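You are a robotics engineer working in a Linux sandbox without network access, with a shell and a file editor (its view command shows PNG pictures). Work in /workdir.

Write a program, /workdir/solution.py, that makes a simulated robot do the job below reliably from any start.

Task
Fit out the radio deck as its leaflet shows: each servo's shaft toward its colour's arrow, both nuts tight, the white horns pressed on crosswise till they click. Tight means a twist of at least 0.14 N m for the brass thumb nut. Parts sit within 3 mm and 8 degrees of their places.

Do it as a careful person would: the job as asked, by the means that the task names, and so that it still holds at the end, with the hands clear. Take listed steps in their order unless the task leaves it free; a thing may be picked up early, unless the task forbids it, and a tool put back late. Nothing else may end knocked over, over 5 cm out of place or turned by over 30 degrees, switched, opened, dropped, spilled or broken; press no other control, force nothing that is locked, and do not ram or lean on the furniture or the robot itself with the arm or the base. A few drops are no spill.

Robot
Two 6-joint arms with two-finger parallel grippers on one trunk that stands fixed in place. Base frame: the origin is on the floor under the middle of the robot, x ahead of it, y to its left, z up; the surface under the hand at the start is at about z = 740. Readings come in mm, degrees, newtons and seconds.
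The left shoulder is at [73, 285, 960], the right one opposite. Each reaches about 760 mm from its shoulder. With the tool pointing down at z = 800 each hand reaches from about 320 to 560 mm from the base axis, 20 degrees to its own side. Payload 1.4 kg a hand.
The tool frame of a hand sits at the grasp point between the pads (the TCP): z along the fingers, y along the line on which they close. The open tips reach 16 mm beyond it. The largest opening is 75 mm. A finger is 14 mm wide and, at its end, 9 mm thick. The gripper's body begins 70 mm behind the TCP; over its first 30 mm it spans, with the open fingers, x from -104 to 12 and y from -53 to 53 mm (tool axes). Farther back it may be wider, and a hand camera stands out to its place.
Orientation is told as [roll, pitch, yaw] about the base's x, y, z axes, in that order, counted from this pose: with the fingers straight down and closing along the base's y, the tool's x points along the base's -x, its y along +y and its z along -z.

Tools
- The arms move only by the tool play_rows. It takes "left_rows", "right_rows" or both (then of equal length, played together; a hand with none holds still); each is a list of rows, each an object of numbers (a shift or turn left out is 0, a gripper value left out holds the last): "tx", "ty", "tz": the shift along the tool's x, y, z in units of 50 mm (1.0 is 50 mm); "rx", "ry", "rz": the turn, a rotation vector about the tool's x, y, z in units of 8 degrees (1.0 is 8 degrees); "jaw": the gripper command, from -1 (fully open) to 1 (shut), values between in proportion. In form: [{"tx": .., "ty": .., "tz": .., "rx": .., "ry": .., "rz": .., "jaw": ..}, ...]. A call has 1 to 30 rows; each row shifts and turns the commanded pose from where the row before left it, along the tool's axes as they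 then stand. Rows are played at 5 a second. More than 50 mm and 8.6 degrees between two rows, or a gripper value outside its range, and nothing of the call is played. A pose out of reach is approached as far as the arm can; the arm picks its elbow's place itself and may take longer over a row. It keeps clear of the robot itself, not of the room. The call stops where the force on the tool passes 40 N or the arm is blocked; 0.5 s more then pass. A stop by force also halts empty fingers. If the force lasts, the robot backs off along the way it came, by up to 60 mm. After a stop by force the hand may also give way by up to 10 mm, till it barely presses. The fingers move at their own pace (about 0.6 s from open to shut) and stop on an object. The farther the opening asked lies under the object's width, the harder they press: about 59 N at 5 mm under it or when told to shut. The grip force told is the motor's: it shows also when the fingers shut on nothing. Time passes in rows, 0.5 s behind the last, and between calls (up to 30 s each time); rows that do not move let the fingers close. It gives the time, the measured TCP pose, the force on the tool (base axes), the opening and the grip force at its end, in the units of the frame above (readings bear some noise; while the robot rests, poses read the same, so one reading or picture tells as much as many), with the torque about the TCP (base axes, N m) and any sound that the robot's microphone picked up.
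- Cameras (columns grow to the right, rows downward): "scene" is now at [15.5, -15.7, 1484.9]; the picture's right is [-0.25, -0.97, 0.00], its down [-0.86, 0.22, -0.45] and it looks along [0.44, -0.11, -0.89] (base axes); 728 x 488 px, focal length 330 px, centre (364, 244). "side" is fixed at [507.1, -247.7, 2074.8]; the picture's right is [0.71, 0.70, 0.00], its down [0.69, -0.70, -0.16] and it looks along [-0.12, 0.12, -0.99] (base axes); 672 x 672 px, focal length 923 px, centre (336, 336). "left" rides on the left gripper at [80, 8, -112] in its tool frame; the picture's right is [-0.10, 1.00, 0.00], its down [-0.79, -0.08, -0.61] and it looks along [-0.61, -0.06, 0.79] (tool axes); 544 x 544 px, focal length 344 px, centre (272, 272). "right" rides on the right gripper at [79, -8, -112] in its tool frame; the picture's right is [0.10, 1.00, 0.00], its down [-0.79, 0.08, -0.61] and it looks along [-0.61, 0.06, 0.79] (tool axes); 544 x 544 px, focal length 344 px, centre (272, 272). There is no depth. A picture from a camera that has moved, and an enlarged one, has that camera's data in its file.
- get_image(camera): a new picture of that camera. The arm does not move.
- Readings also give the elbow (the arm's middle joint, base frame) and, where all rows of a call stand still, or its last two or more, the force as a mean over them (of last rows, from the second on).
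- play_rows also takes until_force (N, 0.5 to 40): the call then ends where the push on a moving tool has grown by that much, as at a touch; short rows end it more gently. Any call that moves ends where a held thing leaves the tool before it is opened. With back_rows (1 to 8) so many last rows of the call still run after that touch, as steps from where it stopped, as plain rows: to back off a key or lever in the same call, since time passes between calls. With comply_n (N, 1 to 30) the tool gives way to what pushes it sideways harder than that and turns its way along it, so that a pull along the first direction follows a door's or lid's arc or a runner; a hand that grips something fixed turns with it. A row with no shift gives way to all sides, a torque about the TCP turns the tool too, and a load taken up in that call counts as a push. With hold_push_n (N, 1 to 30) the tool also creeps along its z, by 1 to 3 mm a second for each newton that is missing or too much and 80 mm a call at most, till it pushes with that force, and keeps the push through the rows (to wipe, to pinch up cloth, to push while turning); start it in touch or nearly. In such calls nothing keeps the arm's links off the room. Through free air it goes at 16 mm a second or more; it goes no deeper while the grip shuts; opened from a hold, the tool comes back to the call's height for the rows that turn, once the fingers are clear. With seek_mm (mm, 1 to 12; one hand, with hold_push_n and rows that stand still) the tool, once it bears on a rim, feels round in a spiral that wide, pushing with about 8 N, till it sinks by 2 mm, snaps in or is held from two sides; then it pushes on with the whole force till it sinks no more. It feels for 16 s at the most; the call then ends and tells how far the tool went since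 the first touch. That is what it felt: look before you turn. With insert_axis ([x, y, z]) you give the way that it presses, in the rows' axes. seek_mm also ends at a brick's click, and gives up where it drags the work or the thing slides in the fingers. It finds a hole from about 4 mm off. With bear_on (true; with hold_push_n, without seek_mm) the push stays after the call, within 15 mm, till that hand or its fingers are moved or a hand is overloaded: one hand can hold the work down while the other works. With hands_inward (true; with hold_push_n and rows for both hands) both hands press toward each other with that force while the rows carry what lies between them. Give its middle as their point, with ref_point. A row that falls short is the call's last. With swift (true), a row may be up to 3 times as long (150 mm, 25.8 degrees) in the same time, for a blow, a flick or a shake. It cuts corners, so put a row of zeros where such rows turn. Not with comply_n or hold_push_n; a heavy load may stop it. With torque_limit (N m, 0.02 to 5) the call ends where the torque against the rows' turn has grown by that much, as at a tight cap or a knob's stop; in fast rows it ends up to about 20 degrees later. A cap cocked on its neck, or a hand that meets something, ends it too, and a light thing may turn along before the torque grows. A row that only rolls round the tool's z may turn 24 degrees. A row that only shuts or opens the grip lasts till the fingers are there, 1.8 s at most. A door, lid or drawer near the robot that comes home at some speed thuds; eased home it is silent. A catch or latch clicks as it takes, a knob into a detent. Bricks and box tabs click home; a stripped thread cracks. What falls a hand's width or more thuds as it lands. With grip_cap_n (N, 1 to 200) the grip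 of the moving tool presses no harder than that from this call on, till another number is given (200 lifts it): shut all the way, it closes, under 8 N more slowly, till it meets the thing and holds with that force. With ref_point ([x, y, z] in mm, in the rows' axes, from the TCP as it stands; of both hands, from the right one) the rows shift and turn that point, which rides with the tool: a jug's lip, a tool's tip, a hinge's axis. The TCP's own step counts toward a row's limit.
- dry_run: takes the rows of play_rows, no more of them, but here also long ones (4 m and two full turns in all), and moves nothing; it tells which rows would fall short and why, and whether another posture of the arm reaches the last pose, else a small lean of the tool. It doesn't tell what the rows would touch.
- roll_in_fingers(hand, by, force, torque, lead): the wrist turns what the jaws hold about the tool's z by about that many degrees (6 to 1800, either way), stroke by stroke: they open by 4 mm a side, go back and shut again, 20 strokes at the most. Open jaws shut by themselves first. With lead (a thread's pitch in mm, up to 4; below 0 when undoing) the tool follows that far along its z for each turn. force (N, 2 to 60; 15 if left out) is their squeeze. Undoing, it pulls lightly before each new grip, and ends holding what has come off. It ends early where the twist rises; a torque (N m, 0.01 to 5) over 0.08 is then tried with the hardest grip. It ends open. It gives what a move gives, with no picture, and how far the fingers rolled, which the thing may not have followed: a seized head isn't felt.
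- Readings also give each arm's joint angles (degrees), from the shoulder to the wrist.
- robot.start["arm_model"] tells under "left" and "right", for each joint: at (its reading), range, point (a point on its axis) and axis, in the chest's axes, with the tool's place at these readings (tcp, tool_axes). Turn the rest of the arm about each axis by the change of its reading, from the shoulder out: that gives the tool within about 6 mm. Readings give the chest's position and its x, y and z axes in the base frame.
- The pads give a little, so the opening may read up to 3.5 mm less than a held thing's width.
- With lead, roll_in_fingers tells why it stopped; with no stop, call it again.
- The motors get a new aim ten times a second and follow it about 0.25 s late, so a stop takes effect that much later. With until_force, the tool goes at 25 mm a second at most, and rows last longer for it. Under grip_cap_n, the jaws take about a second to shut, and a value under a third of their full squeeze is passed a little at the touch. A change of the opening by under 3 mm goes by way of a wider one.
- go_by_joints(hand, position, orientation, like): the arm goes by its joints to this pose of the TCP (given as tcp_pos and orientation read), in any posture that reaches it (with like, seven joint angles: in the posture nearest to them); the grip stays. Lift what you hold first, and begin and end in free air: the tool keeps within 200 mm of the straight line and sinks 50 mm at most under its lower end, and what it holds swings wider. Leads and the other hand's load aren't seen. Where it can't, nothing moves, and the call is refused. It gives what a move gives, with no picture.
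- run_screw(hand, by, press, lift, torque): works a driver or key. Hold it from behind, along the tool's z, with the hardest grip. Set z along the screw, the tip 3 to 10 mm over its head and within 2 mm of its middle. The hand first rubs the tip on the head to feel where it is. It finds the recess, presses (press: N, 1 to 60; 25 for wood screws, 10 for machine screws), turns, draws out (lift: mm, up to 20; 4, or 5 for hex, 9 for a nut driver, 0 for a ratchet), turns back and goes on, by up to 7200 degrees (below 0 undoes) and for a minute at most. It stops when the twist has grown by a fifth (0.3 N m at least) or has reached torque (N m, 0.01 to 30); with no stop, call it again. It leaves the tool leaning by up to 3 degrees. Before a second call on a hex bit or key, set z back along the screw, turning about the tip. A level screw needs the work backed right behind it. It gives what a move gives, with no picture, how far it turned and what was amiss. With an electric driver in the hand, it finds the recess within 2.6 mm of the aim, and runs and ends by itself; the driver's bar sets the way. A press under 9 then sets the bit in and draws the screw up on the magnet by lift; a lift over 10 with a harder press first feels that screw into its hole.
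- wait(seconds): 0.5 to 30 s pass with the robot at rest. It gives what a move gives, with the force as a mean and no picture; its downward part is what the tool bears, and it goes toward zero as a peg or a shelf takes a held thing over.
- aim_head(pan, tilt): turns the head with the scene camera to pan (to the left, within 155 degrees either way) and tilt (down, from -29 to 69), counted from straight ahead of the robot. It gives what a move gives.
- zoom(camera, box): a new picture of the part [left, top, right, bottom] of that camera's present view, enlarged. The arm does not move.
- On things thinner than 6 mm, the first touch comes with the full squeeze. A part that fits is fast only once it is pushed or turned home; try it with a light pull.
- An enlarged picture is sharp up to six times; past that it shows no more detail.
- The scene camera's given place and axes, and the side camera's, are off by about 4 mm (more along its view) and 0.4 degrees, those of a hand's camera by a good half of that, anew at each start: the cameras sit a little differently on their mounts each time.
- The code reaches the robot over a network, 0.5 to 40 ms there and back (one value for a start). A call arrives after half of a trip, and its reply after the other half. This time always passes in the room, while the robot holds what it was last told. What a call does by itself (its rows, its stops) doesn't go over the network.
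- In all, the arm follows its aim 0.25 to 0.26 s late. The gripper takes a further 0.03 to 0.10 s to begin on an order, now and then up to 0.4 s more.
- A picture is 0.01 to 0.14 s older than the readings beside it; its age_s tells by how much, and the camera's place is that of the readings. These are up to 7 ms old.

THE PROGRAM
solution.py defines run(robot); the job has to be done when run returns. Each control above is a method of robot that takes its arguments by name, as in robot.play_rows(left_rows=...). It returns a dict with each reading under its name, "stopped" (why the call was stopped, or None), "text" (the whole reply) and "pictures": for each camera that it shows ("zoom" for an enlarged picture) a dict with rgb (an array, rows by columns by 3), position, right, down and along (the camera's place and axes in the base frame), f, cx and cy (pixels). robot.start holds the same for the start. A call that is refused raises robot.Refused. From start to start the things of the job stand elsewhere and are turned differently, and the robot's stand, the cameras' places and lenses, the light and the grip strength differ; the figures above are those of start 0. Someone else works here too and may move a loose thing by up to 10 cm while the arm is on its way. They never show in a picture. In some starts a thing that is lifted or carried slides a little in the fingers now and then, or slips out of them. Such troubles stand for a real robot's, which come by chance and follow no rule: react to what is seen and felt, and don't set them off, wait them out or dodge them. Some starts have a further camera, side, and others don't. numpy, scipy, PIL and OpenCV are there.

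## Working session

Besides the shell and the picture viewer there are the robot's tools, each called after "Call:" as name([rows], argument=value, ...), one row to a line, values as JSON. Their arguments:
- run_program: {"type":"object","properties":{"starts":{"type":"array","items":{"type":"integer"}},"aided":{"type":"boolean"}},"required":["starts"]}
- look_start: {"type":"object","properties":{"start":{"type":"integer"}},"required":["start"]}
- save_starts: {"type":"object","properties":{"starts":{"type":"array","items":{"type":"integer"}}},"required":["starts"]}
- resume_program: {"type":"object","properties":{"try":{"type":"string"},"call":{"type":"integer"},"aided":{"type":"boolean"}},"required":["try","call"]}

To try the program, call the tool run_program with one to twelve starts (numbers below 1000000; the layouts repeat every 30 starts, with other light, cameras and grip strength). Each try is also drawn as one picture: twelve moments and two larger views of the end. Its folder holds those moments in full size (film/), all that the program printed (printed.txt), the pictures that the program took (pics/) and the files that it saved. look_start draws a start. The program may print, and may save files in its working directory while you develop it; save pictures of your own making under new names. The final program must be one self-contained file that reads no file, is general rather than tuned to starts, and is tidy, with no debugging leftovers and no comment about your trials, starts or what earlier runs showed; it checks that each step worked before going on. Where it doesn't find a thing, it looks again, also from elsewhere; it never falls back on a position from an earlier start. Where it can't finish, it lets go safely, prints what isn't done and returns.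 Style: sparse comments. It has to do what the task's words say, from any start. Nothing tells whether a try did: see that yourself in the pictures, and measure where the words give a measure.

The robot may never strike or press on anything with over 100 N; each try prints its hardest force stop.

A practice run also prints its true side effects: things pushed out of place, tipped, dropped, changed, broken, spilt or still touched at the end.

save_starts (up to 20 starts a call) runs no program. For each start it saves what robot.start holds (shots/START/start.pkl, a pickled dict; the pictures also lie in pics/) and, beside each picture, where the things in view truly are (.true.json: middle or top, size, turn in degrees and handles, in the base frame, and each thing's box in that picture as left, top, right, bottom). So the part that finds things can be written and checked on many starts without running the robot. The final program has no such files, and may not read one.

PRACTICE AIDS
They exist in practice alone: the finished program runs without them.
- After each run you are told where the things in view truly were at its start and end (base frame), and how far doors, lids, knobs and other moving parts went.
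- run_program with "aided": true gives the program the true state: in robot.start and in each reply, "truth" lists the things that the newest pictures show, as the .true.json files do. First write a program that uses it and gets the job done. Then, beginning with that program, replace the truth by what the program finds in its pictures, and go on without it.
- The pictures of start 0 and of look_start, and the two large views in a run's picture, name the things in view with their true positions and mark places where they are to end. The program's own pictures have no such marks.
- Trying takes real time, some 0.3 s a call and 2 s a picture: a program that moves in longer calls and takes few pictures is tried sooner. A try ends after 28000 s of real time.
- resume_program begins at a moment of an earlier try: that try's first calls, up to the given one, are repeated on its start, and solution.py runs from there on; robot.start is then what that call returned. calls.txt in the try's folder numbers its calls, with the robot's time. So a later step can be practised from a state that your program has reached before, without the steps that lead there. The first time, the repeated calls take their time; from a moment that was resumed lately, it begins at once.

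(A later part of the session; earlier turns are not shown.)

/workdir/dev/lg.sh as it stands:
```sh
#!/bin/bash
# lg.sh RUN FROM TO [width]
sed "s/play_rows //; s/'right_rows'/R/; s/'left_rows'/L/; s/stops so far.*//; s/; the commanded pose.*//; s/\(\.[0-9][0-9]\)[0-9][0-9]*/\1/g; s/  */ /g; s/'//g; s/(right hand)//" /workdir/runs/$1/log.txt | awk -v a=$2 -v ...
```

```bash
cd /workdir; dev/lg.sh 031_start128 560 612 190 | grep -v "sight deck\|sight f" | cut -c1-190| head -30; awk '$1>=575 && $1<=601' runs/031_start128/moves.txt | sed 's/  */ /g' | cut -c1-130; echo; awk '$1>=588 && $1<=602' runs/031_start132/moves.txt | sed 's/  */ /g' | cut -c1-130; dev/lg.sh 031_start132 588 602 190 | grep -v "sight deck\|sight f"
```

```text
562 sight nut 0.96 [ 0.1 -0.6 -0.1 -0.1 -0.8 -0. ]
562 fitted nut by the battery 0.95 [ 0.1 -0.6 -0.2 -0.1 -0.8 -0. ]
567 {R: 1, grip_cap_n: 200} [265.3, -213.7, 831.5] [5.3, -0.2, 147.1] F [-0.2, -1.0, 0.0] T [0.15, -0.12, 0.0] w 20.6 49.7
568 {R: 30, torque_limit: 0.25} [262.9, -215.6, 835.3] [3.5, 3.6, 87.9] F [-2.5, -0.9, -7.0] T [-0.07, 0.09, 0.04] w 20.6 49.6
569 {R: 30, torque_limit: 0.25} [258.9, -216.2, 836.2] [-0.6, 5.2, 27.4] F [-1.9, 1.8, -8.3] T [-0.23, -0.09, 0.06] w 20.5 49.5
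570 {R: 30, torque_limit: 0.25} [253.7, -213.4, 834.3] [-4.7, 2.4, -32.5] F [1.2, 1.4, -6.9] T [0.0, 0.06, 0.06] w 20.2 49.9
571 {R: 30, torque_limit: 0.25} [251.8, -210.6, 831.0] [-4.6, -2.8, -92.3] F [2.1, 3.7, -6.9] T [-0.02, -0.16, 0.06] w 19.9 50.0
571 stroke True False False
577 sight nut 0.94 [ 0.1 -0.5 0.3 -0.4 -1.2 -0. ]
577 fitted nut by the battery 0.94 [ 0.1 -0.5 -0.5 -0.4 -1.2 -0. ]
580 {R: 1, grip_cap_n: 200} [262.9, -212.4, 833.2] [5.1, -0.2, 147.3] F [-0.3, -0.2, 2.0] T [0.1, -0.04, 0.02] w 20.4 50.2
581 {R: 30, torque_limit: 0.25} [260.9, -215.5, 837.2] [3.1, 3.8, 88.0] F [2.7, 0.6, -8.4] T [-0.13, 0.08, 0.01] w 20.3 49.8
582 {R: 30, torque_limit: 0.25} [256.9, -215.3, 837.6] [-0.7, 5.1, 27.9] F [-0.5, 1.7, -5.3] T [-0.16, -0.03, 0.06] w 20.0 49.7
583 {R: 30, torque_limit: 0.25} [252.0, -212.6, 835.7] [-4.6, 2.1, -32.4] F [3.8, 3.2, -5.6] T [-0.06, 0.29, 0.06] w 20.1 50.4
584 {R: 30, torque_limit: 0.25} [249.8, -209.1, 833.0] [-4.5, -2.7, -91.2] F [2.4, 4.5, -13.1] T [-0.12, -0.03, 0.11] w 20.0 50.0
584 stroke True False False
590 sight nut 0.91 [ 0.1 -0. 0.5 0.1 -0.2 -0.2]
590 fitted nut by the battery 0.90 [ 0.1 -0. -0.5 0.1 -0.2 -0.2]
594 {R: 1, grip_cap_n: 200} [260.9, -211.9, 832.0] [5.0, 0.0, 147.4] F [0.5, 0.0, 0.5] T [-0.07, 0.06, -0.03] w 20.7 50.2
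595 {R: 30, torque_limit: 0.25} [255.9, -210.3, 835.7] [4.5, 1.2, 108.4] F [-0.4, 0.6, 0.5] T [0.08, -0.01, 0.05] w 19.8 49.8 stopped in row 22 : the torque grew by the amount asked
595 stroke True False stopped in row 22 : the torque grew by the amount asked
600 go_by_joints {hand: right, position: [260.81, -211.89, 838.07], orientation: [4.98, -0.04, 147.14], like: [36.1, -1.6, 0.0, 140.9, 45.0, 91.9, -110.6]} [261.6, -211.4, 837.9] [4.8, 0.1, 
601 sight nut 0.95 [ 0.1 -0.3 0. 0.2 0.6 -0. ]
601 fitted nut by the battery 0.94 [ 0.1 -0.3 -0.6 0.2 0.6 -0. ]
604 {R: 1, grip_cap_n: 200} [255.5, -208.7, 832.7] [4.9, 0.3, 147.2] F [0.0, -1.1, 0.2] T [0.18, -0.04, 0.03] w 20.0 50.2
605 wrench 0.02 [-0.9 -0.6 0.5 -0.1 -0.1 0.9]
606 wrench 0.17 [-0.3 -0.3 0.5 -0.1 -0.1 1.7]
607 wrench 0.21 [-0.1 -0.3 0.6 0. -0.1 2.2]
608 wrench 0.28 [-0.4 -0.3 0.7 0.1 -0.2 2.1]
609 wrench 0.23 [-0.8 -0.6 0.6 0.4 -0.1 2. ]
575 r 26 [ 274.2 -202. 848.5] aim-read [ 3. 0.7 -9.7] [-0.2 0.4 -0.3] Fz 0.0 Tz -0.03 w 33.8
576 r 1 [ 274.3 -202.1 848.5] aim-read [ 3. 0.7 -9.7] [-0.2 0.4 -0.2] Fz -0.1 Tz -0.01 w 33.8
578 r 4 [ 274.6 -199.7 833.5] aim-read [ 3.5 0.1 -9.7] [-0.2 0.6 0.1] Fz 0.3 Tz -0.02 w 33.8
579 r 1 [ 274.5 -200.2 833.2] aim-read [ 3.9 0.3 -10. ] [-0.2 0.7 0.1] Fz 1.3 Tz -0.03 w 33.8
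580 r 1 [ 274.4 -200.1 833. ] aim-read [ 3.9 0.2 -9.9] [-0.1 0.6 0.1] Fz 2.0 Tz 0.02 w 20.4
584 r 120 [ 271.4 -199.6 835. ] aim-read [ 3.7 -0.5 -2.7] [-0.5 -0.3 1.6] Fz -13.1 Tz 0.11 w 20.0
585 r 1 [ 270.1 -199.7 834.7] aim-read [1.3 0.1 0.3] [ 0.1 -0.1 -0.1] Fz -12.4 Tz 0.04 w 20.0
586 r 1 [ 264.9 -202.2 840.7] aim-read [ 6.6 2.4 -5.9] [-0.5 -0.2 -0.1] Fz -1.7 Tz 0.0 w 34.0
588 r 26 [ 271.7 -201.2 848.6] aim-read [ 3.4 1.1 -10. ] [-0.2 0.3 -0.1] Fz 0.6 Tz 0.0 w 34.0
589 r 1 [ 271.3 -201.1 848.5] aim-read [ 3.8 1. -9.9] [-0.2 0.4 -0. ] Fz 0.2 Tz 0.01 w 34.0
591 r 4 [ 271.9 -199.8 834. ] aim-read [ 4.2 1.3 -11. ] [-0.2 0.7 0.1] Fz -0.7 Tz 0.0 w 34.0
592 r 1 [ 272.3 -199.6 833. ] aim-read [ 4.1 1.3 -11.3] [-0.1 0.9 0.1] Fz -0.1 Tz 0.0 w 34.0
593 r 1 [ 272.4 -199.6 832. ] aim-read [ 3.9 1.4 -10.9] [-0.1 0.6 0.2] Fz -0.4 Tz 0.02 w 34.0
594 r 1 [ 272.3 -199.4 831.8] aim-read [ 4. 1.2 -10.7] [-0.1 0.7 0.4] Fz 0.5 Tz -0.03 w 20.7
595 r 120 [ 266.1 -195.9 833.5] aim-read [0. 0. 0.] [0. 0. 0.] Fz 0.5 Tz 0.05 w 19.8
596 r 1 [ 266. -196. 833.6] aim-read [ 0.1 0.1 -0.1] [ 0. -0.1 -0. ] Fz -0.1 Tz 0.02 w 19.8
597 r 1 [ 266.2 -196.2 833.6] aim-read [-0.1 0.3 -0.1] [0. 0. 0.] Fz 0.2 Tz -0.02 w 33.8
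598 r 5 [ 273. -198.4 837.8] aim-read [-0.9 -1. 0.2] [-0.3 -0.2 -0.5] Fz -0.1 Tz -0.05 w 33.8
599 r 1 [ 272.9 -198.5 837.8] aim-read [-0.8 -0.9 0.2] [-0.3 -0.2 -0.5] Fz 0.2 Tz 0.01 w 33.8

588 r 1 [ 275.4 -245.9 842.6] aim-read [ 2.7 -9. -4.7] [-0.2 0.6 0.6] Fz 0.2 Tz 0.01 w 33.4
590 r 3 [ 276.6 -253. 833.8] aim-read [ 1.6 -10.8 -5.8] [-0.2 1. 0.7] Fz 1.8 Tz -0.05 w 33.4
591 r 1 [ 273.9 -255.4 831.3] aim-read [ 3.6 -9.5 -4.7] [0. 1.1 0.7] Fz -0.3 Tz 0.01 w 33.4
592 r 1 [ 274.2 -255.1 831.1] aim-read [ 4.3 -9.4 -4.3] [0.2 1.3 0.7] Fz -0.2 Tz 0.01 w 33.4
593 r 1 [ 275.6 -254.7 831.2] aim-read [ 3.7 -9.6 -4.1] [0.1 1.1 0.7] Fz 0.0 Tz 0.0 w 33.4
594 r 1 [ 275.7 -254.1 831.3] aim-read [ 3.6 -10.1 -4.1] [0.1 0.8 0.8] Fz 0.4 Tz 0.03 w 19.9
596 r 117 [ 271.5 -253.3 831.7] aim-read [0. 0. 0.] [0. 0. 0.] Fz 2.5 Tz 0.04 w 19.8
597 r 1 [ 271.3 -253.1 831.8] aim-read [ 0.2 -0.2 -0.1] [0. 0. 0.] Fz 1.2 Tz 0.08 w 19.8
598 r 1 [ 271.1 -252.8 831.7] aim-read [ 0.4 -0.5 0. ] [ 0. 0. -0.2] Fz -0.4 Tz 0.02 w 34.0
599 r 11 [ 275.3 -254.6 837.7] aim-read [ 0.2 -0.2 -0.1] [ 0.1 0.2 -0.4] Fz 0.1 Tz 0.0 w 34.0
600 r 1 [ 275.3 -254.6 837.7] aim-read [ 0.2 -0.2 -0.1] [ 0.1 0.2 -0.4] Fz -0.2 Tz -0.02 w 34.0
589 sight nut 0.93 [-0.3 0. 0.6 -0.7 -1.3 0.1]
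589 fitted nut by the battery 0.92 [-0.2 0. -0.6 -0.7 -1.3 0.1]
594 {R: 1, grip_cap_n: 200} [262.9, -252.3, 827.9] [1.5, -3.4, 125.3] F [-0.7, -0.7, 0.4] T [0.11, -0.13, 0.03] w 19.9 52.5
595 {R: 30, torque_limit: 0.25} [257.7, -248.5, 830.5] [4.0, 0.6, 67.4] F [0.6, -2.5, -5.7] T [-0.01, 0.24, 0.08] w 19.8 53.1
596 {R: 30, torque_limit: 0.25} [259.5, -248.7, 831.7] [3.3, 2.4, 37.8] F [0.0, 1.7, 2.5] T [0.0, -0.08, 0.04] w 19.8 52.6 stopped in row 17 : the torque grew by the amount asked
596 stroke True False stopped in row 17 : the torque grew by the amount asked
601 go_by_joints {hand: right, position: [262.71, -252.88, 834.34], orientation: [1.51, -3.73, 125.19], like: [22.2, -4.4, 0.0, 143.4, 43.3, 86.5, -102.8]} [262.8, -252.5, 834.5] [1.6, -3.8,
602 sight nut 0.34 [ 0.2 -0.4 2.3 0.7 0. 0.1]
602 fitted nut by the battery 0.34 [ 0.2 -0.4 1.4 0.7 0. 0.1]
```

```bash
cd /workdir; awk '$1>=452 && $1<=575' runs/031_start128/moves.txt | sed 's/  */ /g; s/aim-read//' | awk '$3>1 || $1%4==0' | cut -c1-110 | head -64; dev/lg.sh 031_start128 452 575 400 | grep "stopped\|reach\|go_by\|gave\|short" | cut -c1-330 | head
```

```text
456 r 1 [ 279.8 -202.4 846.3]  [-1.3 -1.3 -5.3] [0.3 0.1 0.1] Fz 0.0 Tz 0.07 w 20.3
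460 r 1 [ 278.9 -203.5 840.7]  [-0.2 -0.4 -5.3] [0.3 0.1 0.1] Fz -1.0 Tz -0.02 w 20.3
464 r 1 [ 279.3 -203.5 837.1]  [-1.3 -0.6 -6.5] [0.2 0.3 0.2] Fz 0.7 Tz -0.02 w 20.3
465 r 2 [ 278.9 -204. 836.6]  [ 0.3 0.7 -3.4] [-0.1 -0.1 0.1] Fz -0.6 Tz -0.02 w 20.2
466 r 24 [ 280.1 -201.5 836.1]  [ 0.8 0.5 -3.1] [-0.5 0.1 0.5] Fz -4.3 Tz 0.09 w 19.8
468 r 1 [ 278.3 -202.1 836.5]  [ 1.8 0.5 -1.6] [-0.5 -0.1 0.1] Fz -2.1 Tz -0.01 w 33.9
469 r 3 [ 277.8 -202.5 866. ]  [ 0.6 0.4 -4.5] [-0.2 0.1 -0. ] Fz -1.1 Tz 0.02 w 33.9
472 r 38 [ 282.8 -202.4 863.8]  [-1.2 -0.2 -5.6] [-0.3 0.1 0.1] Fz 0.9 Tz 0.01 w 33.9
475 r 6 [ 280.1 -202.7 839.2]  [-0. -0.2 -7. ] [-0.5 0.1 0.1] Fz 1.3 Tz -0.01 w 33.9
476 r 1 [ 279.1 -203.8 835.1]  [ 1.6 0.8 -4.7] [0.2 0.5 0.3] Fz 0.4 Tz 0.0 w 33.9
481 r 32 [ 280.2 -203.6 836.2]  [0.9 0.7 0.1] [-0.5 0.2 0.7] Fz -2.8 Tz 0.08 w 20.0
485 r 26 [ 281.6 -200.9 847. ]  [-0.5 -1.9 -4.3] [-0.2 0.2 -0. ] Fz 0.5 Tz 0.0 w 34.1
488 r 3 [ 280.8 -202.9 838.3]  [ 0.2 -1.9 -5.6] [-0.2 0.5 -0. ] Fz 0.9 Tz -0.02 w 34.1
493 r 32 [ 280.2 -204.1 834.8]  [1. 0.8 0.6] [-0.7 0.1 0.3] Fz -6.7 Tz 0.06 w 20.8
497 r 26 [ 281.9 -201.9 847.7]  [-0.8 -1.4 -5.9] [-0.2 0.3 -0.2] Fz -0.2 Tz -0.06 w 33.8
500 r 3 [ 279.8 -203.7 836.7]  [ 0.7 -1. -6.5] [-0.2 0.4 0.1] Fz 0.5 Tz 0.01 w 33.8
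504 r 32 [ 280.4 -204.7 834.4]  [0.8 1.5 0.5] [-0.5 0.3 0.4] Fz -3.9 Tz 0.06 w 20.1
508 r 26 [ 281.1 -202.9 847.6]  [ 0.1 -0.3 -6.4] [-0.2 0.3 -0.1] Fz 0.2 Tz -0.07 w 34.0
511 r 3 [ 280.2 -203.5 836.9]  [ 0.9 -0.5 -7.6] [-0.3 0.5 -0.1] Fz 1.2 Tz -0.02 w 34.0
512 r 1 [ 281. -203.6 835.8]  [ 0.6 -0.4 -7.8] [-0.2 0.6 -0.2] Fz 0.4 Tz -0.05 w 34.0
516 r 32 [ 279.5 -203.5 834.1]  [ 1.5 -0.1 0.3] [-0.6 0.1 0.2] Fz -9.0 Tz 0.1 w 20.4
520 r 26 [ 281.7 -203.1 847.5]  [-0.6 -0.5 -6.7] [-0.2 0.4 -0.3] Fz 0.0 Tz -0.02 w 33.6
523 r 3 [ 280. -203.7 837.1]  [ 0.4 -0.6 -8.6] [-0.3 0.3 -0.2] Fz 0.8 Tz 0.03 w 33.6
524 r 1 [ 280.2 -204.2 835.1]  [ 0.8 -0.4 -8.3] [-0.3 0.4 -0.3] Fz 0.1 Tz 0.02 w 33.6
528 r 32 [ 278.9 -204. 833.4]  [2.1 0. 0.6] [-0.6 -0. 0.3] Fz -9.0 Tz 0.03 w 20.0
532 r 26 [ 281.5 -203.3 847.2]  [-0.4 -0.7 -6.9] [-0.2 0.3 -0.4] Fz 1.5 Tz -0.05 w 34.2
535 r 3 [ 280.4 -203.9 834.9]  [ 0.3 0.1 -7. ] [-0.3 0.4 -0.1] Fz 0.6 Tz -0.05 w 34.2
536 r 1 [ 280.1 -203.6 834.8]  [ 0.6 0.2 -7.7] [-0.2 0.5 -0.1] Fz 0.0 Tz 0.01 w 34.2
541 r 32 [ 278.2 -202.5 833.4]  [ 2.1 -0.7 -0. ] [-0.7 -0.1 0.5] Fz -6.1 Tz 0.08 w 20.4
545 r 26 [ 279.4 -202.5 847.9]  [ 0.9 -0.6 -8.2] [-0.1 0.2 -0.3] Fz 0.2 Tz -0.02 w 34.0
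548 r 3 [ 280.1 -203. 836.5]  [ 0.3 -0.1 -10.2] [-0.2 0.6 -0.4] Fz 0.3 Tz 0.02 w 34.0
552 r 1 [ 279.2 -202.8 832.4]  [ 1.3 0. -8.1] [-0.2 0.4 -0.2] Fz 0.1 Tz 0.01 w 20.4
556 r 120 [ 275.5 -202.2 833.1]  [ 3.8 -0.5 -0.2] [-0.9 0.1 0.6] Fz -7.5 Tz 0.08 w 20.2
560 r 26 [ 278.1 -202.1 847.7]  [ 1.3 -0.6 -8.5] [0. 0.3 0.1] Fz 0.4 Tz 0.05 w 34.3
563 r 3 [ 276.4 -200.6 833.6]  [ 2.1 -1. -8.2] [-0.4 0.5 0.2] Fz 0.8 Tz 0.02 w 34.3
564 r 1 [ 275.8 -201.3 833.3]  [ 3.2 -0.7 -8.4] [-0.4 0.5 0.3] Fz 0.4 Tz 0.0 w 34.3
571 r 120 [ 273.5 -201.4 832.9]  [ 3.7 -0.1 -0.4] [-0.7 -0.3 0.5] Fz -6.9 Tz 0.06 w 19.9
572 r 1 [ 272.7 -201.1 833.2]  [ 0.8 -0.2 -0.3] [-0.2 0. 0. ] Fz -12.5 Tz -0.04 w 19.9
575 r 26 [ 274.2 -202. 848.5]  [ 3. 0.7 -9.7] [-0.2 0.4 -0.3] Fz 0.0 Tz -0.03 w 33.8
```

```bash
cd /workdir; ls; ls src dev old; wc -l src/*; cat dev/mk.sh
```

```text
dev
mont.py
old
pics
runs
shots
solution.py
src
start0
tmp
dev:
base0.py
bundle.py
dbg.py
dv.py
e1.py
e10.py
e11.py
e12.py
e13.py
e14.py
e2.py
e3.py
e4.py
e5.py
e6.py
e7.py
e8.py
e9.py
ed.py
ev.sh
go.py
ins.py
known.py
lg.sh
mk.sh
mkknown.py
nutin.py
nuts.py
plot.py
replay.py
t1.py
t10.py
t11.py
t12.py
t13.py
t14.py
t15.py
t16.py
t17.py
t18.py
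t19.py
t2.py
t20.py
t21.py
t22.py
t23.py
t24.py
t25.py
t26.py
t27.py
t28.py
t29.py
t3.py
t30.py
t31.py
t32.py
t33.py
t34.py
t35.py
t36.py
t37.py
t4.py
t5.py
t6.py
t7.py
t8.py
t9.py
truth.py
util.py
wr.py

old:
src_022
src_026
src_028
src_030
src_031

src:
a_geom.py
b_models.py
c_vision.py
d_kin.py
e_arm.py
f_room.py
g_parts.py
h_bench.py
i_find.py
j_hands.py
k_job.py
  128 src/a_geom.py
   69 src/b_models.py
  181 src/c_vision.py
   48 src/d_kin.py
  206 src/e_arm.py
   66 src/f_room.py
  163 src/g_parts.py
  259 src/h_bench.py
  346 src/i_find.py
  148 src/j_hands.py
  277 src/k_job.py
 1891 total
#!/bin/bash
cd /workdir; cat src/[a-y]_*.py "$@" > solution.py; python -m py_compile solution.py && rm -rf __pycache__
```

```bash
cd /workdir; cat src/k_job.py; cat src/e_arm.py
```

```text
# ---------------------------------------------------------------- the job

NUT_OPENING, PITCH = 34.0, 0.8
PATIENCE = 3600  # s; after that a step gets three tries only
TIGHT = 0.3  # N m as read: the leaflet's 0.14, and the wrist's friction with some to spare


def briskly(T):
    """Degrees a row at which the arm still follows a turn about the upright through its fingertips."""
    return np.clip(380 / (norm((T[:3, :3] @ TOOL)[:2]) + 1), 3, 7.6)


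def nearest(path, T):
    return int(np.argmin([norm(offset(inv(P) @ T)[3:]) for P in path]))


def sits(kind, miss):
    """Whether a part that was seen so far from its place is in it; a nut may still be high on its stud."""
    return miss is not None and norm(miss[:2]) < 2.4 and (
        kind is NUT or abs(miss[2]) < 2.3 + (kind is HORN) and norm(miss[3:]) < 6.5)


class Job(Hands):
    def __init__(self, robot):
        super().__init__(robot)
        self.places, self.troubled = places(), False

    def goals(self, kind):
        """The poses that the next part of this kind may end in."""
        place = next(place for place in self.places if place.kind is kind and place.part is None)
        return [self.deck @ place.pose @ flat(yaw=yaw) for yaw in range(0, 360, kind.period)]

    def relay(self, part, way, pose):
        print('== relay', part.kind.name, way[0].hand, way[1].width, way[1].lean, way[1].plain, offset(part.pose), offset(pose))
        self.take(part, *way)
        self.set_down(way[0], pose)

    def make_room(self, part):
        """Moves a neighbour away if it lies on the part or makes it much harder to take."""
        cost, riders = self.plan_take(part)[0], self.riders(part)
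        for other in riders or sorted(self.loose(), key=lambda other: norm(other.middle - part.middle))[1:4]:
            self.parts.remove(other)
            in_the_way = riders or norm(other.middle - part.middle) < 130 and self.plan_take(part)[0] < cost - 8
            self.parts.append(other)
            if in_the_way:
                more, way, pose = self.plan_relay(other, self.goals(other.kind))
                if more < np.inf:
                    self.relay(other, way, pose)
                    if riders:
                        self.forget(part)
                    return True
        return False

    def fetch(self, kind):
        """Gets such a part into a hand, held so that it can go to its place; gives the arm and the goal."""
        goals = self.goals(kind)
        for relays in range(8):
            self.survey()
            loose = [part for part in self.loose() if part.kind is kind]
            loose = [part for part in loose if norm(part.middle - goals[0][:3, 3]) < 20] or loose
            if not loose:
                raise Impasse(f"no {kind.name} was found")
            cost, *way, part = cheapest([*self.plan_direct(part, goals), part] for part in loose)
            print('== plan', kind.name, cost, way and (way[0].hand, way[1].width, way[1].lean, way[2]), offset(part.pose))
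            if self.riders(part) and self.make_room(part):
                continue
            if cost > 5:
                more, first, pose, other = cheapest([*self.plan_relay(part, goals), part] for part in loose)
                print('== by relay', more)
                if min(cost, more) > 12 and any(map(self.make_room, loose if more == np.inf else [other])):
                    continue
                if more + 2 + 2 * relays < cost:
                    self.relay(other, first, pose)
                    continue
            if cost == np.inf:
                self.forget(part)
                raise Impasse(f"the {kind.name} cannot be reached")
            self.take(part, *way[:3])
            return way[0], inv(self.deck) @ way[3]
        raise Trouble(f"the {kind.name} could not be brought to hand")

    def put(self, place):
        """Brings a part to its place and leaves it there; gives the arm that did it."""
        kind = place.kind
        if kind in self.missing() and self.go_and_face(self.arms[0], (self.deck @ place.pose)[:3, 3]):
            miss = self.see_fitted(self.arms[0], place, place.height * (kind is NUT))[0]
            self.unfit(place, miss)
            if kind is not HORN and sits(kind, miss):
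                return self.count_in(place, self.parts[-1], place.pose)
        arm, goal = self.fetch(kind)
        part, seat = arm.part, self.insert(arm, goal, place.rim, place.deep)
        if kind is NUT:
            self.start_nut(arm, seat)
        elif kind is HORN:
            self.snap(arm, seat)
        elif self.press(arm, seat, 12) > 3:
            raise Trouble(f"the {place.name} sticks")
        self.count_in(place, part, goal)
        self.let_go(arm, 13 if kind is NUT else 6)
        return arm

    def count_in(self, place, part, goal):
        place.part, part.fitted, part.pose = part, True, self.deck @ goal

    def fit(self, place):
        """Puts a part in, and looks, from up to three sides, whether it sits."""
        arm, seen = self.put(place) if place.part is None else None, None
        for side in (None, *SIDES[:2]):
            if side is not None:
                arm = self.arms[0] if self.go_and_face(self.arms[0], place.part.middle, *side) else None
            miss = arm and self.see_fitted(arm, place)[0]
            seen, place.done = seen if miss is None else miss, sits(place.kind, miss)
            if place.done:
                return
        if place.kind is HORN:
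            return print(f"The {place.name} has clicked, but was not seen to sit well.")
        self.unfit(place, seen)
        raise Trouble(f"the {place.name} does not sit in its place")

    def unfit(self, place, miss):
        """Counts the place as empty; a part that was seen there counts as lying loose."""
        if place.part is not None:
            self.forget(place.part)
        if miss is not None:
            self.parts.append(Part(place.kind, place.kind.levelled(self.deck @ place.pose @ step(miss))))
        place.part = None

    def start_nut(self, arm, seat):
        """Presses the nut on its stud and turns it as far as the hold allows."""
        obstacles = self.obstacles(arm.part)
        path = [raised(seat, 0.5) @ flat(yaw=-yaw) @ inv(arm.held) for yaw in np.arange(0, 230, 7.5)]
        path = path[:2] + list(itertools.takewhile(lambda T: self.strain(arm, T, NUT_OPENING, obstacles) < 3, path[2:]))
        arm.play(between(arm.aim, arm.command(path[0]), 2))
        arm.play([arm.command(T) for T in paced(path, 20, 0.7 * briskly(path[0]))], torque_limit=0.3)

    def plan_strokes(self, nut):
        """The arm and the hand's poses about the nut that give the longest stroke."""
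        obstacles, best = self.obstacles(nut), (0, None, None)
        for arm, lean in itertools.product(self.arms, (0, 10, 20, -10, 30, -20, 40, -30)):
            handicap = 1 + abs(lean) / 30 + (arm.hand == "left") / 2
            if 32 / handicap > best[0]:
                ring = [flat(yaw=-yaw) @ Grasp(frame(), 21.4, 3, 7, lean=lean).tool for yaw in np.arange(0, 360, 7.5)]
                free = [self.strain(arm, flat(*nut.pose[:3, 3]) @ T, NUT_OPENING, obstacles) < 1.5 for T in ring]
                for _, run in itertools.groupby(zip(free * 2, ring * 2), key=lambda pair: pair[0]):
                    stroke = [T for ok, T in run if ok]
                    if len(stroke) > 2 and len(stroke) / handicap > best[0]:
                        best = len(stroke) / handicap, arm, stroke
        if best[1] is None:
            raise Trouble("no hand can turn the nut")
        return best[1:]

    def screw(self, place, tight):
        """Runs a nut down stroke by stroke: till it is tight, or else till it nearly touches the strap."""
        if place.part is None:
            self.put(place)
        arm, stroke = self.plan_strokes(place.part)
        print('== strokes', arm.hand, len(stroke), tilt_of(stroke[0]))
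        self.learn(arm)
        nut, resists, place.done = flat(*place.part.pose[:3, 3] + place.height * Z), place.done, False
        self.travel(arm, raised(nut @ stroke[0], 20), NUT_OPENING)
        for count in range(10 + 550 // len(stroke)):
            miss, seat = self.see_fitted(arm, place, place.height)
            if sits(NUT, miss):
                place.height = miss[2]
            if not tight and place.height < 1.2:
                break
            path = [flat(*apply(seat, place.height * Z)) @ T for T in stroke]
            careful = resists or place.height < 0.7
            self.pinch_nut(arm, place, path[0], careful)
            place.done = resists and self.wrench(arm, path) and place.height < 2.5
            if not place.done:
                turns = paced(path[nearest(path, arm.pose):], 20, 2 if careful else briskly(path[0]))
                resists = not arm.play([arm.command(T) for T in turns], torque_limit=0.25 if careful else 0.15)
            print('  stroke', careful, place.done, arm.stopped)
            arm.play([arm.read])
            arm.grip(NUT_OPENING)
            if place.done:
                break
            back = path[nearest(path, arm.pose)::-1]
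            place.height -= PITCH * len(back) / 48
            arm.follow([raised(T, 3) for T in back[:1]] + paced([raised(T, 6) for T in back], 20, 1.3 * briskly(path[0])))
        else:
            raise Trouble(f"the {place.name} does not come tight")
        arm.follow(between(arm.pose, raised(arm.pose, 30), 12))

    def pinch_nut(self, arm, place, T, hard):
        arm.nudge(raised(T, 1), 5)
        arm.settle(T, 1.0, 3)
        arm.grip(0, grip_cap_n=200 if hard else 40)
        if abs(arm.width - 20.5) > 2.5:
            if place.height > 2.5 or arm.width < 10:
                self.unfit(place, None)
            raise Trouble(f"the fingers did not close on the {place.name}")

    @staticmethod
    def wrench(arm, path):
        """Twists the nut a little at a time, and reads at rest whether it holds against that."""
        for T in paced(path[:4], 20, 2):
            arm.play([arm.command(T)])
            print('    wrench', arm.twist, offset(inv(arm.read) @ arm.aim))
            if arm.twist > TIGHT:
                return True
        return False

    def plan_return(self, arm):
        """Where to put down what is held: upright if that can be, else slanted as it is, else with the hand plumb."""
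        part, tool = arm.part, arm.grasp.tool[:3, :3]
        for R in (np.eye(3), arm.pose[:3, :3] @ tool.T, DOWN @ tool.T):
            onward = self.ways_on(part, part.kind.settled(R), self.goals(part.kind))
            pose = self.plan_rest(arm, part, arm.grasp, R, self.free_spots(part), onward)[1]
            if pose is not None:
                return pose
        raise Trouble(f"there is no room to put the {part.kind.name} down")

    def recover(self):
        """Brings the hands up, and whatever they hold back to the table."""
        for arm in self.arms:
            part = arm.part
            if part is not None and arm.width > 4:
                arm.move(raised(arm.pose, 30), mm=10)
                self.set_down(arm, self.plan_return(arm), blind=True)
            elif not arm.parked:
                if part is not None:
                    part.pose, arm.part = arm.pose @ arm.held, None
                    self.forget(part)
                arm.grip(min(75, arm.width + 8))
                arm.move(above(arm.pose, CRUISE), mm=15)
        self.troubled = False
        if self.parts:
            self.relocate_deck()

    def persist(self, action, *arguments):
        """Tries a step again and again, clearing up after each failure."""
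        self.failed, tries = [], 0
        while True:
            try:
                if self.troubled:
                    self.recover()
                return action(*arguments)
            except (Trouble, ValueError, self.robot.Refused) as trouble:
                print('TROUBLE', trouble if isinstance(trouble, Trouble) else traceback.format_exc())
                self.troubled = True
                tries += 6 if isinstance(trouble, Impasse) else 1
                if tries >= (18 if max(arm.time for arm in self.arms) < PATIENCE else 3):
                    raise Trouble(trouble) from trouble

    def work(self):
        self.persist(self.locate_deck)
        self.persist(self.learn, self.arms[0])
        self.persist(self.locate_holder)
        self.persist(self.survey)
        print('== room', offset(self.room), offset(self.deck), self.arms[0].errors)
        for place in self.places[:6]:
            self.persist(self.fit, place)
        first, second = self.places[6:8]
        # One nut alone would lever the strap up, so the first waits just above it.
        for place, tight in ((first, False), (second, True), (first, True), (second, True)):
            self.persist(self.screw, place, tight)
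        for place in self.places[8:]:
            self.persist(self.fit, place)

    def withdraw(self):
        for arm in self.arms:
            self.persist(self.park, arm)


def run(robot):
    job = Job(robot)
    for stage in (job.work, job.withdraw):
        try:
            stage()
        except Trouble as trouble:
            print("Stopped:", trouble)
    undone = [place.name for place in job.places if not place.done]
    print("Not done: " + ", ".join(undone) if undone else "The radio deck is fitted out.")


# ---------------------------------------------------------------- one arm

class Trouble(Exception):
    """A step did not work."""


class Impasse(Trouble):
    """A step cannot even be begun."""


def bend(q, errors):
    """How far the links lie from their motors' readings: fixed offsets and the sag under their weight."""
    a, b, c = np.radians([q[1], q[1] + q[2] - CRANK, q[1] + q[2] + q[3]])
    levers = np.cumsum([140 * np.sin(c), FORE * np.sin(b), UPPER * np.sin(a)]) / (100, 250, 400)
    return errors[:6] + np.r_[0, errors[6:10] * np.r_[levers[::-1], np.sin(np.radians(q[4]))], 0]


def between(A, B, mm=35.0, degrees=7.0):
    """Evenly spaced poses from A to B, without A."""
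    shift, spin = B[:3, 3] - A[:3, 3], offset(inv(A) @ B)[3:]
    n = int(max(1, np.ceil(norm(shift) / mm), np.ceil(norm(spin) / degrees)))
    return [frame(A[:3, 3] + shift * k / n, A[:3, :3] @ turn(spin, k / n)) for k in range(1, n + 1)]


class Arm:
    """Poses are true ones, as far as they are known; only read and aim are in the motors' terms."""

    def __init__(self, robot, hand):
        self.robot, self.hand = robot, hand
        self.errors = np.zeros(10)
        self.sightings = []
        self.part = self.held = self.grasp = None
        self.parked = self.mounted = self.clicked = False
        self.adrift = True
        self.take(robot.start)
        self.aim = self.read
        self.camera = View(robot.start["pictures"][hand])
        self.mount = inv(self.read) @ self.camera.told

    def take(self, reply):
        get = lambda name: reply[f"{self.hand}_{name}"]
        R = Rotation.from_euler("xyz", get("orientation"), degrees=True).as_matrix()
        self.read = frame(get("tcp_pos"), R @ DOWN)
        self.q = joints(self.hand, self.read)
        self.time, self.angles, self.width = reply["time_s"], get("joint angles"), get("grip_width")
        self.push, self.twist = get("ft_force")[2], get("wrist_torque")[2]
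        lines = reply.get("text", "").split("\n")
        self.stopped = reply.get("stopped") or any("out of reach" in line for line in lines)
        self.clicked |= any(line.startswith("heard") and ("snap" in line or "click" in line) for line in lines)

    @property
    def pose(self):
        return forward(self.hand, self.q + bend(self.q, self.errors))

    @property
    def lead(self):
        """How far the aim lies under the tool: up to 5 mm in free air, then some 0.5 N for each mm."""
        return self.read[2, 3] - self.aim[2, 3]

    def command(self, T):
        true = q = joints(self.hand, T)
        for _ in range(2):
            q = true - bend(q, self.errors)
        return forward(self.hand, np.clip(q, LOWEST + (1, 1, -4, 1, 1, 1), HIGHEST - 1))

    def play(self, aims, opening=None, **options):
        """Plays motor poses; gives whether all of them ran."""
        aims = [T for A, B in zip([self.aim] + aims, aims) for T in between(A, B, 48, 8.4)]
        for first in range(0, len(aims), 30):
            rows, aim = [], self.aim
            for T in aims[first:first + 30]:
                v, aim = offset(inv(aim) @ T) / (50, 50, 50, 8, 8, 8), T
                rows.append(dict(zip(("tx", "ty", "tz", "rx", "ry", "rz"), v.tolist())))
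                if opening is not None:
                    rows[-1]["jaw"] = float(np.clip(1 - opening / 37.5, -1, 1))
            self.take(self.robot.play_rows(**{f"{self.hand}_rows": rows}, **options))
            self.aim = aim
            if self.stopped:
                self.aim, self.adrift = self.read, True
                return False
        return True

    def sync(self):
        """After a stop the robot's own aim is not known exactly; this sets it anew."""
        if self.adrift:
            turned = Rotation.from_matrix(self.aim[:3, :3] @ DOWN).as_euler("xyz", degrees=True)
            with contextlib.suppress(self.robot.Refused):
                self.take(self.robot.go_by_joints(hand=self.hand, position=self.aim[:3, 3].tolist(),
                                                  orientation=turned.tolist(), like=list(self.angles)))
                self.adrift = False

    def follow(self, path, opening=None):
        """Goes through free air and comes to rest."""
        if not self.play([self.command(T) for T in path], opening):
            raise Trouble(f"the {self.hand} arm was stopped on its way")
        for _ in range(4):
            before = self.read
            self.play([self.aim])
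            if norm(offset(inv(before) @ self.read)) < 1:
                break
        self.sync()

    def move(self, T, opening=None, mm=35.0, **options):
        return self.play(between(self.aim, self.command(T), mm), opening, **options)

    def nudge(self, T, mm=10.0, **options):
        """Moves the aim by as much as the tool lies from T."""
        goal = self.command(T)
        aim = frame(self.aim[:3, 3] + goal[:3, 3] - self.read[:3, 3], self.aim[:3, :3] @ self.read[:3, :3].T @ goal[:3, :3])
        return self.play(between(self.aim, aim, mm), **options)

    def grip(self, opening, **options):
        self.play([self.aim], opening, **options)

    def settle(self, T, tolerance=0.5, tries=6, axes=np.eye(3)):
        """Works the tool to T against the joints' friction."""
        goal = self.command(T)
        for _ in range(tries):
            miss = goal[:3, 3] - self.read[:3, 3]
            spin = offset(inv(self.read) @ goal)[3:]
            if norm(axes @ miss) < tolerance and norm(spin) < tolerance:
                return True
            self.play([frame(self.aim[:3, 3] + 0.6 * miss, self.aim[:3, :3] @ turn(spin, 0.6))])
        return False

    def creep(self, T, down=1.5, lead=4.5):
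        """A small step down that keeps the tool in line with T; lead bounds how hard it pushes."""
        goal, here = self.command(raised(T, self.pose[2, 3] - down - T[2, 3])), self.read[:3, 3]
        p = self.aim[:3, 3] + np.r_[0.5 * (goal[:2, 3] - here[:2]), -down]
        R = self.aim[:3, :3] @ turn(offset(inv(self.read) @ goal)[3:], 0.5)
        R = self.read[:3, :3] @ turn(np.clip(offset(frame(R=self.read[:3, :3].T @ R))[3:], -1.5, 1.5), 1)
        self.play([frame(np.clip(p, here - (5, 5, lead), here + 5), R)])

    def lower(self, T, lead=10.0):
        """Creeps down to T, or till the tool rests on something; gives the height that is left."""
        for _ in range(25):
            height = self.pose[2, 3] - T[2, 3]
            if height < 0.7:
                break
            if self.lead > lead - 0.3:
                self.relax()
                break
            self.creep(T, np.clip(height + max(0, 2 - self.lead), 1.2, 3), lead)
        return self.pose[2, 3] - T[2, 3]

    def check_hold(self):
        if self.width < self.grasp.width - 6:
            raise Trouble(f"the {self.part.kind.name} has slipped out of the fingers")

    def relax(self):
        self.play([raised(self.read, -1)])

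    def screens(self):
        tool = inv(self.mount)
        return [(FINGERS[side], tool @ flat(0, side * self.width / 2)) for side in (-1, 1)] + [(PALM, tool)]

    def look(self, points=None, least=150):
        """A picture from the hand, enlarged around the given points."""
        camera = self.pose @ self.mount
        if points is None:
            picture = self.robot.get_image(camera=self.hand)["pictures"][self.hand]
        else:
            whole = self.camera
            uv = np.clip(whole.pixels(apply(inv(camera), points)), 0, whole.size)
            half = np.clip(np.ptp(uv, axis=0).max() + 30, least, whole.size.min()) / 2
            middle = np.clip((uv.min(0) + uv.max(0)) / 2, half, whole.size - half)
            box = np.r_[np.ceil(middle - half), np.floor(middle + half)]
            picture = self.robot.zoom(camera=self.hand, box=box.tolist())["pictures"]["zoom"]
        return View(picture, camera, self.screens())

    def find_mount(self):
        """Places the camera on the hand by where it sees the open fingertips."""
        shape = [Solid(solid.points + (0, side * 37.5, 0), solid.colour)
                 for side in (-1, 1) for solid in FINGERS[side]] + PALM
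        view = self.look(apply(self.pose, [(0, -46, 16), (0, 46, 16), (-30, 0, -15)]))
        view.screens = []
        T, found, _ = fit_edges(view, shape, inv(self.mount), (2, 2, 2.5, 0.15, 0.15, 0.15), 5)
        if found > 0.75:
            self.mount = inv(T)
        return found > 0.75


def calibrate(arm, deck, deck_too):
    """Fits the arm's errors, and if asked the deck's place, to its sightings of the deck and of the horn holder.

    Of the holder only this is known: it stands on the table, square to the robot."""
    spread = np.array([1, 1.5, 1.5, 1.5, 2.5, 2.5, 0.7, 0.7, 1, 0.7])
    noise = {True: np.diag([0.7, 0.7, 0.5, 0.15, 0.15, 0.15]) ** 2, False: np.diag([300, 300, 1, 0.5, 1, 0.15]) ** 2}
    weights = [np.linalg.cholesky(np.linalg.inv(np.linalg.inv(H + 1e-4 * np.eye(6)) + noise[holder is None])).T
               for _, _, H, holder in arm.sightings]

    def place(x):
        return flat(x[0], x[1], TABLE, x[2]) if deck_too else deck

    def misfit(x):
        return np.concatenate([x[3:] / spread] + [
            W @ offset(inv(forward(arm.hand, q + bend(q, x[3:])) @ arm.mount @ T) @ (place(x) if holder is None else holder))
            for (q, T, _, holder), W in zip(arm.sightings, weights)])

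    x = np.r_[deck[:2, 3], yaw_of(deck), arm.errors]
    for loss in ("linear", "soft_l1"):
        x = least_squares(misfit, x, loss=loss, f_scale=2.0, max_nfev=10).x
    arm.errors = x[3:]
    return place(x)
```

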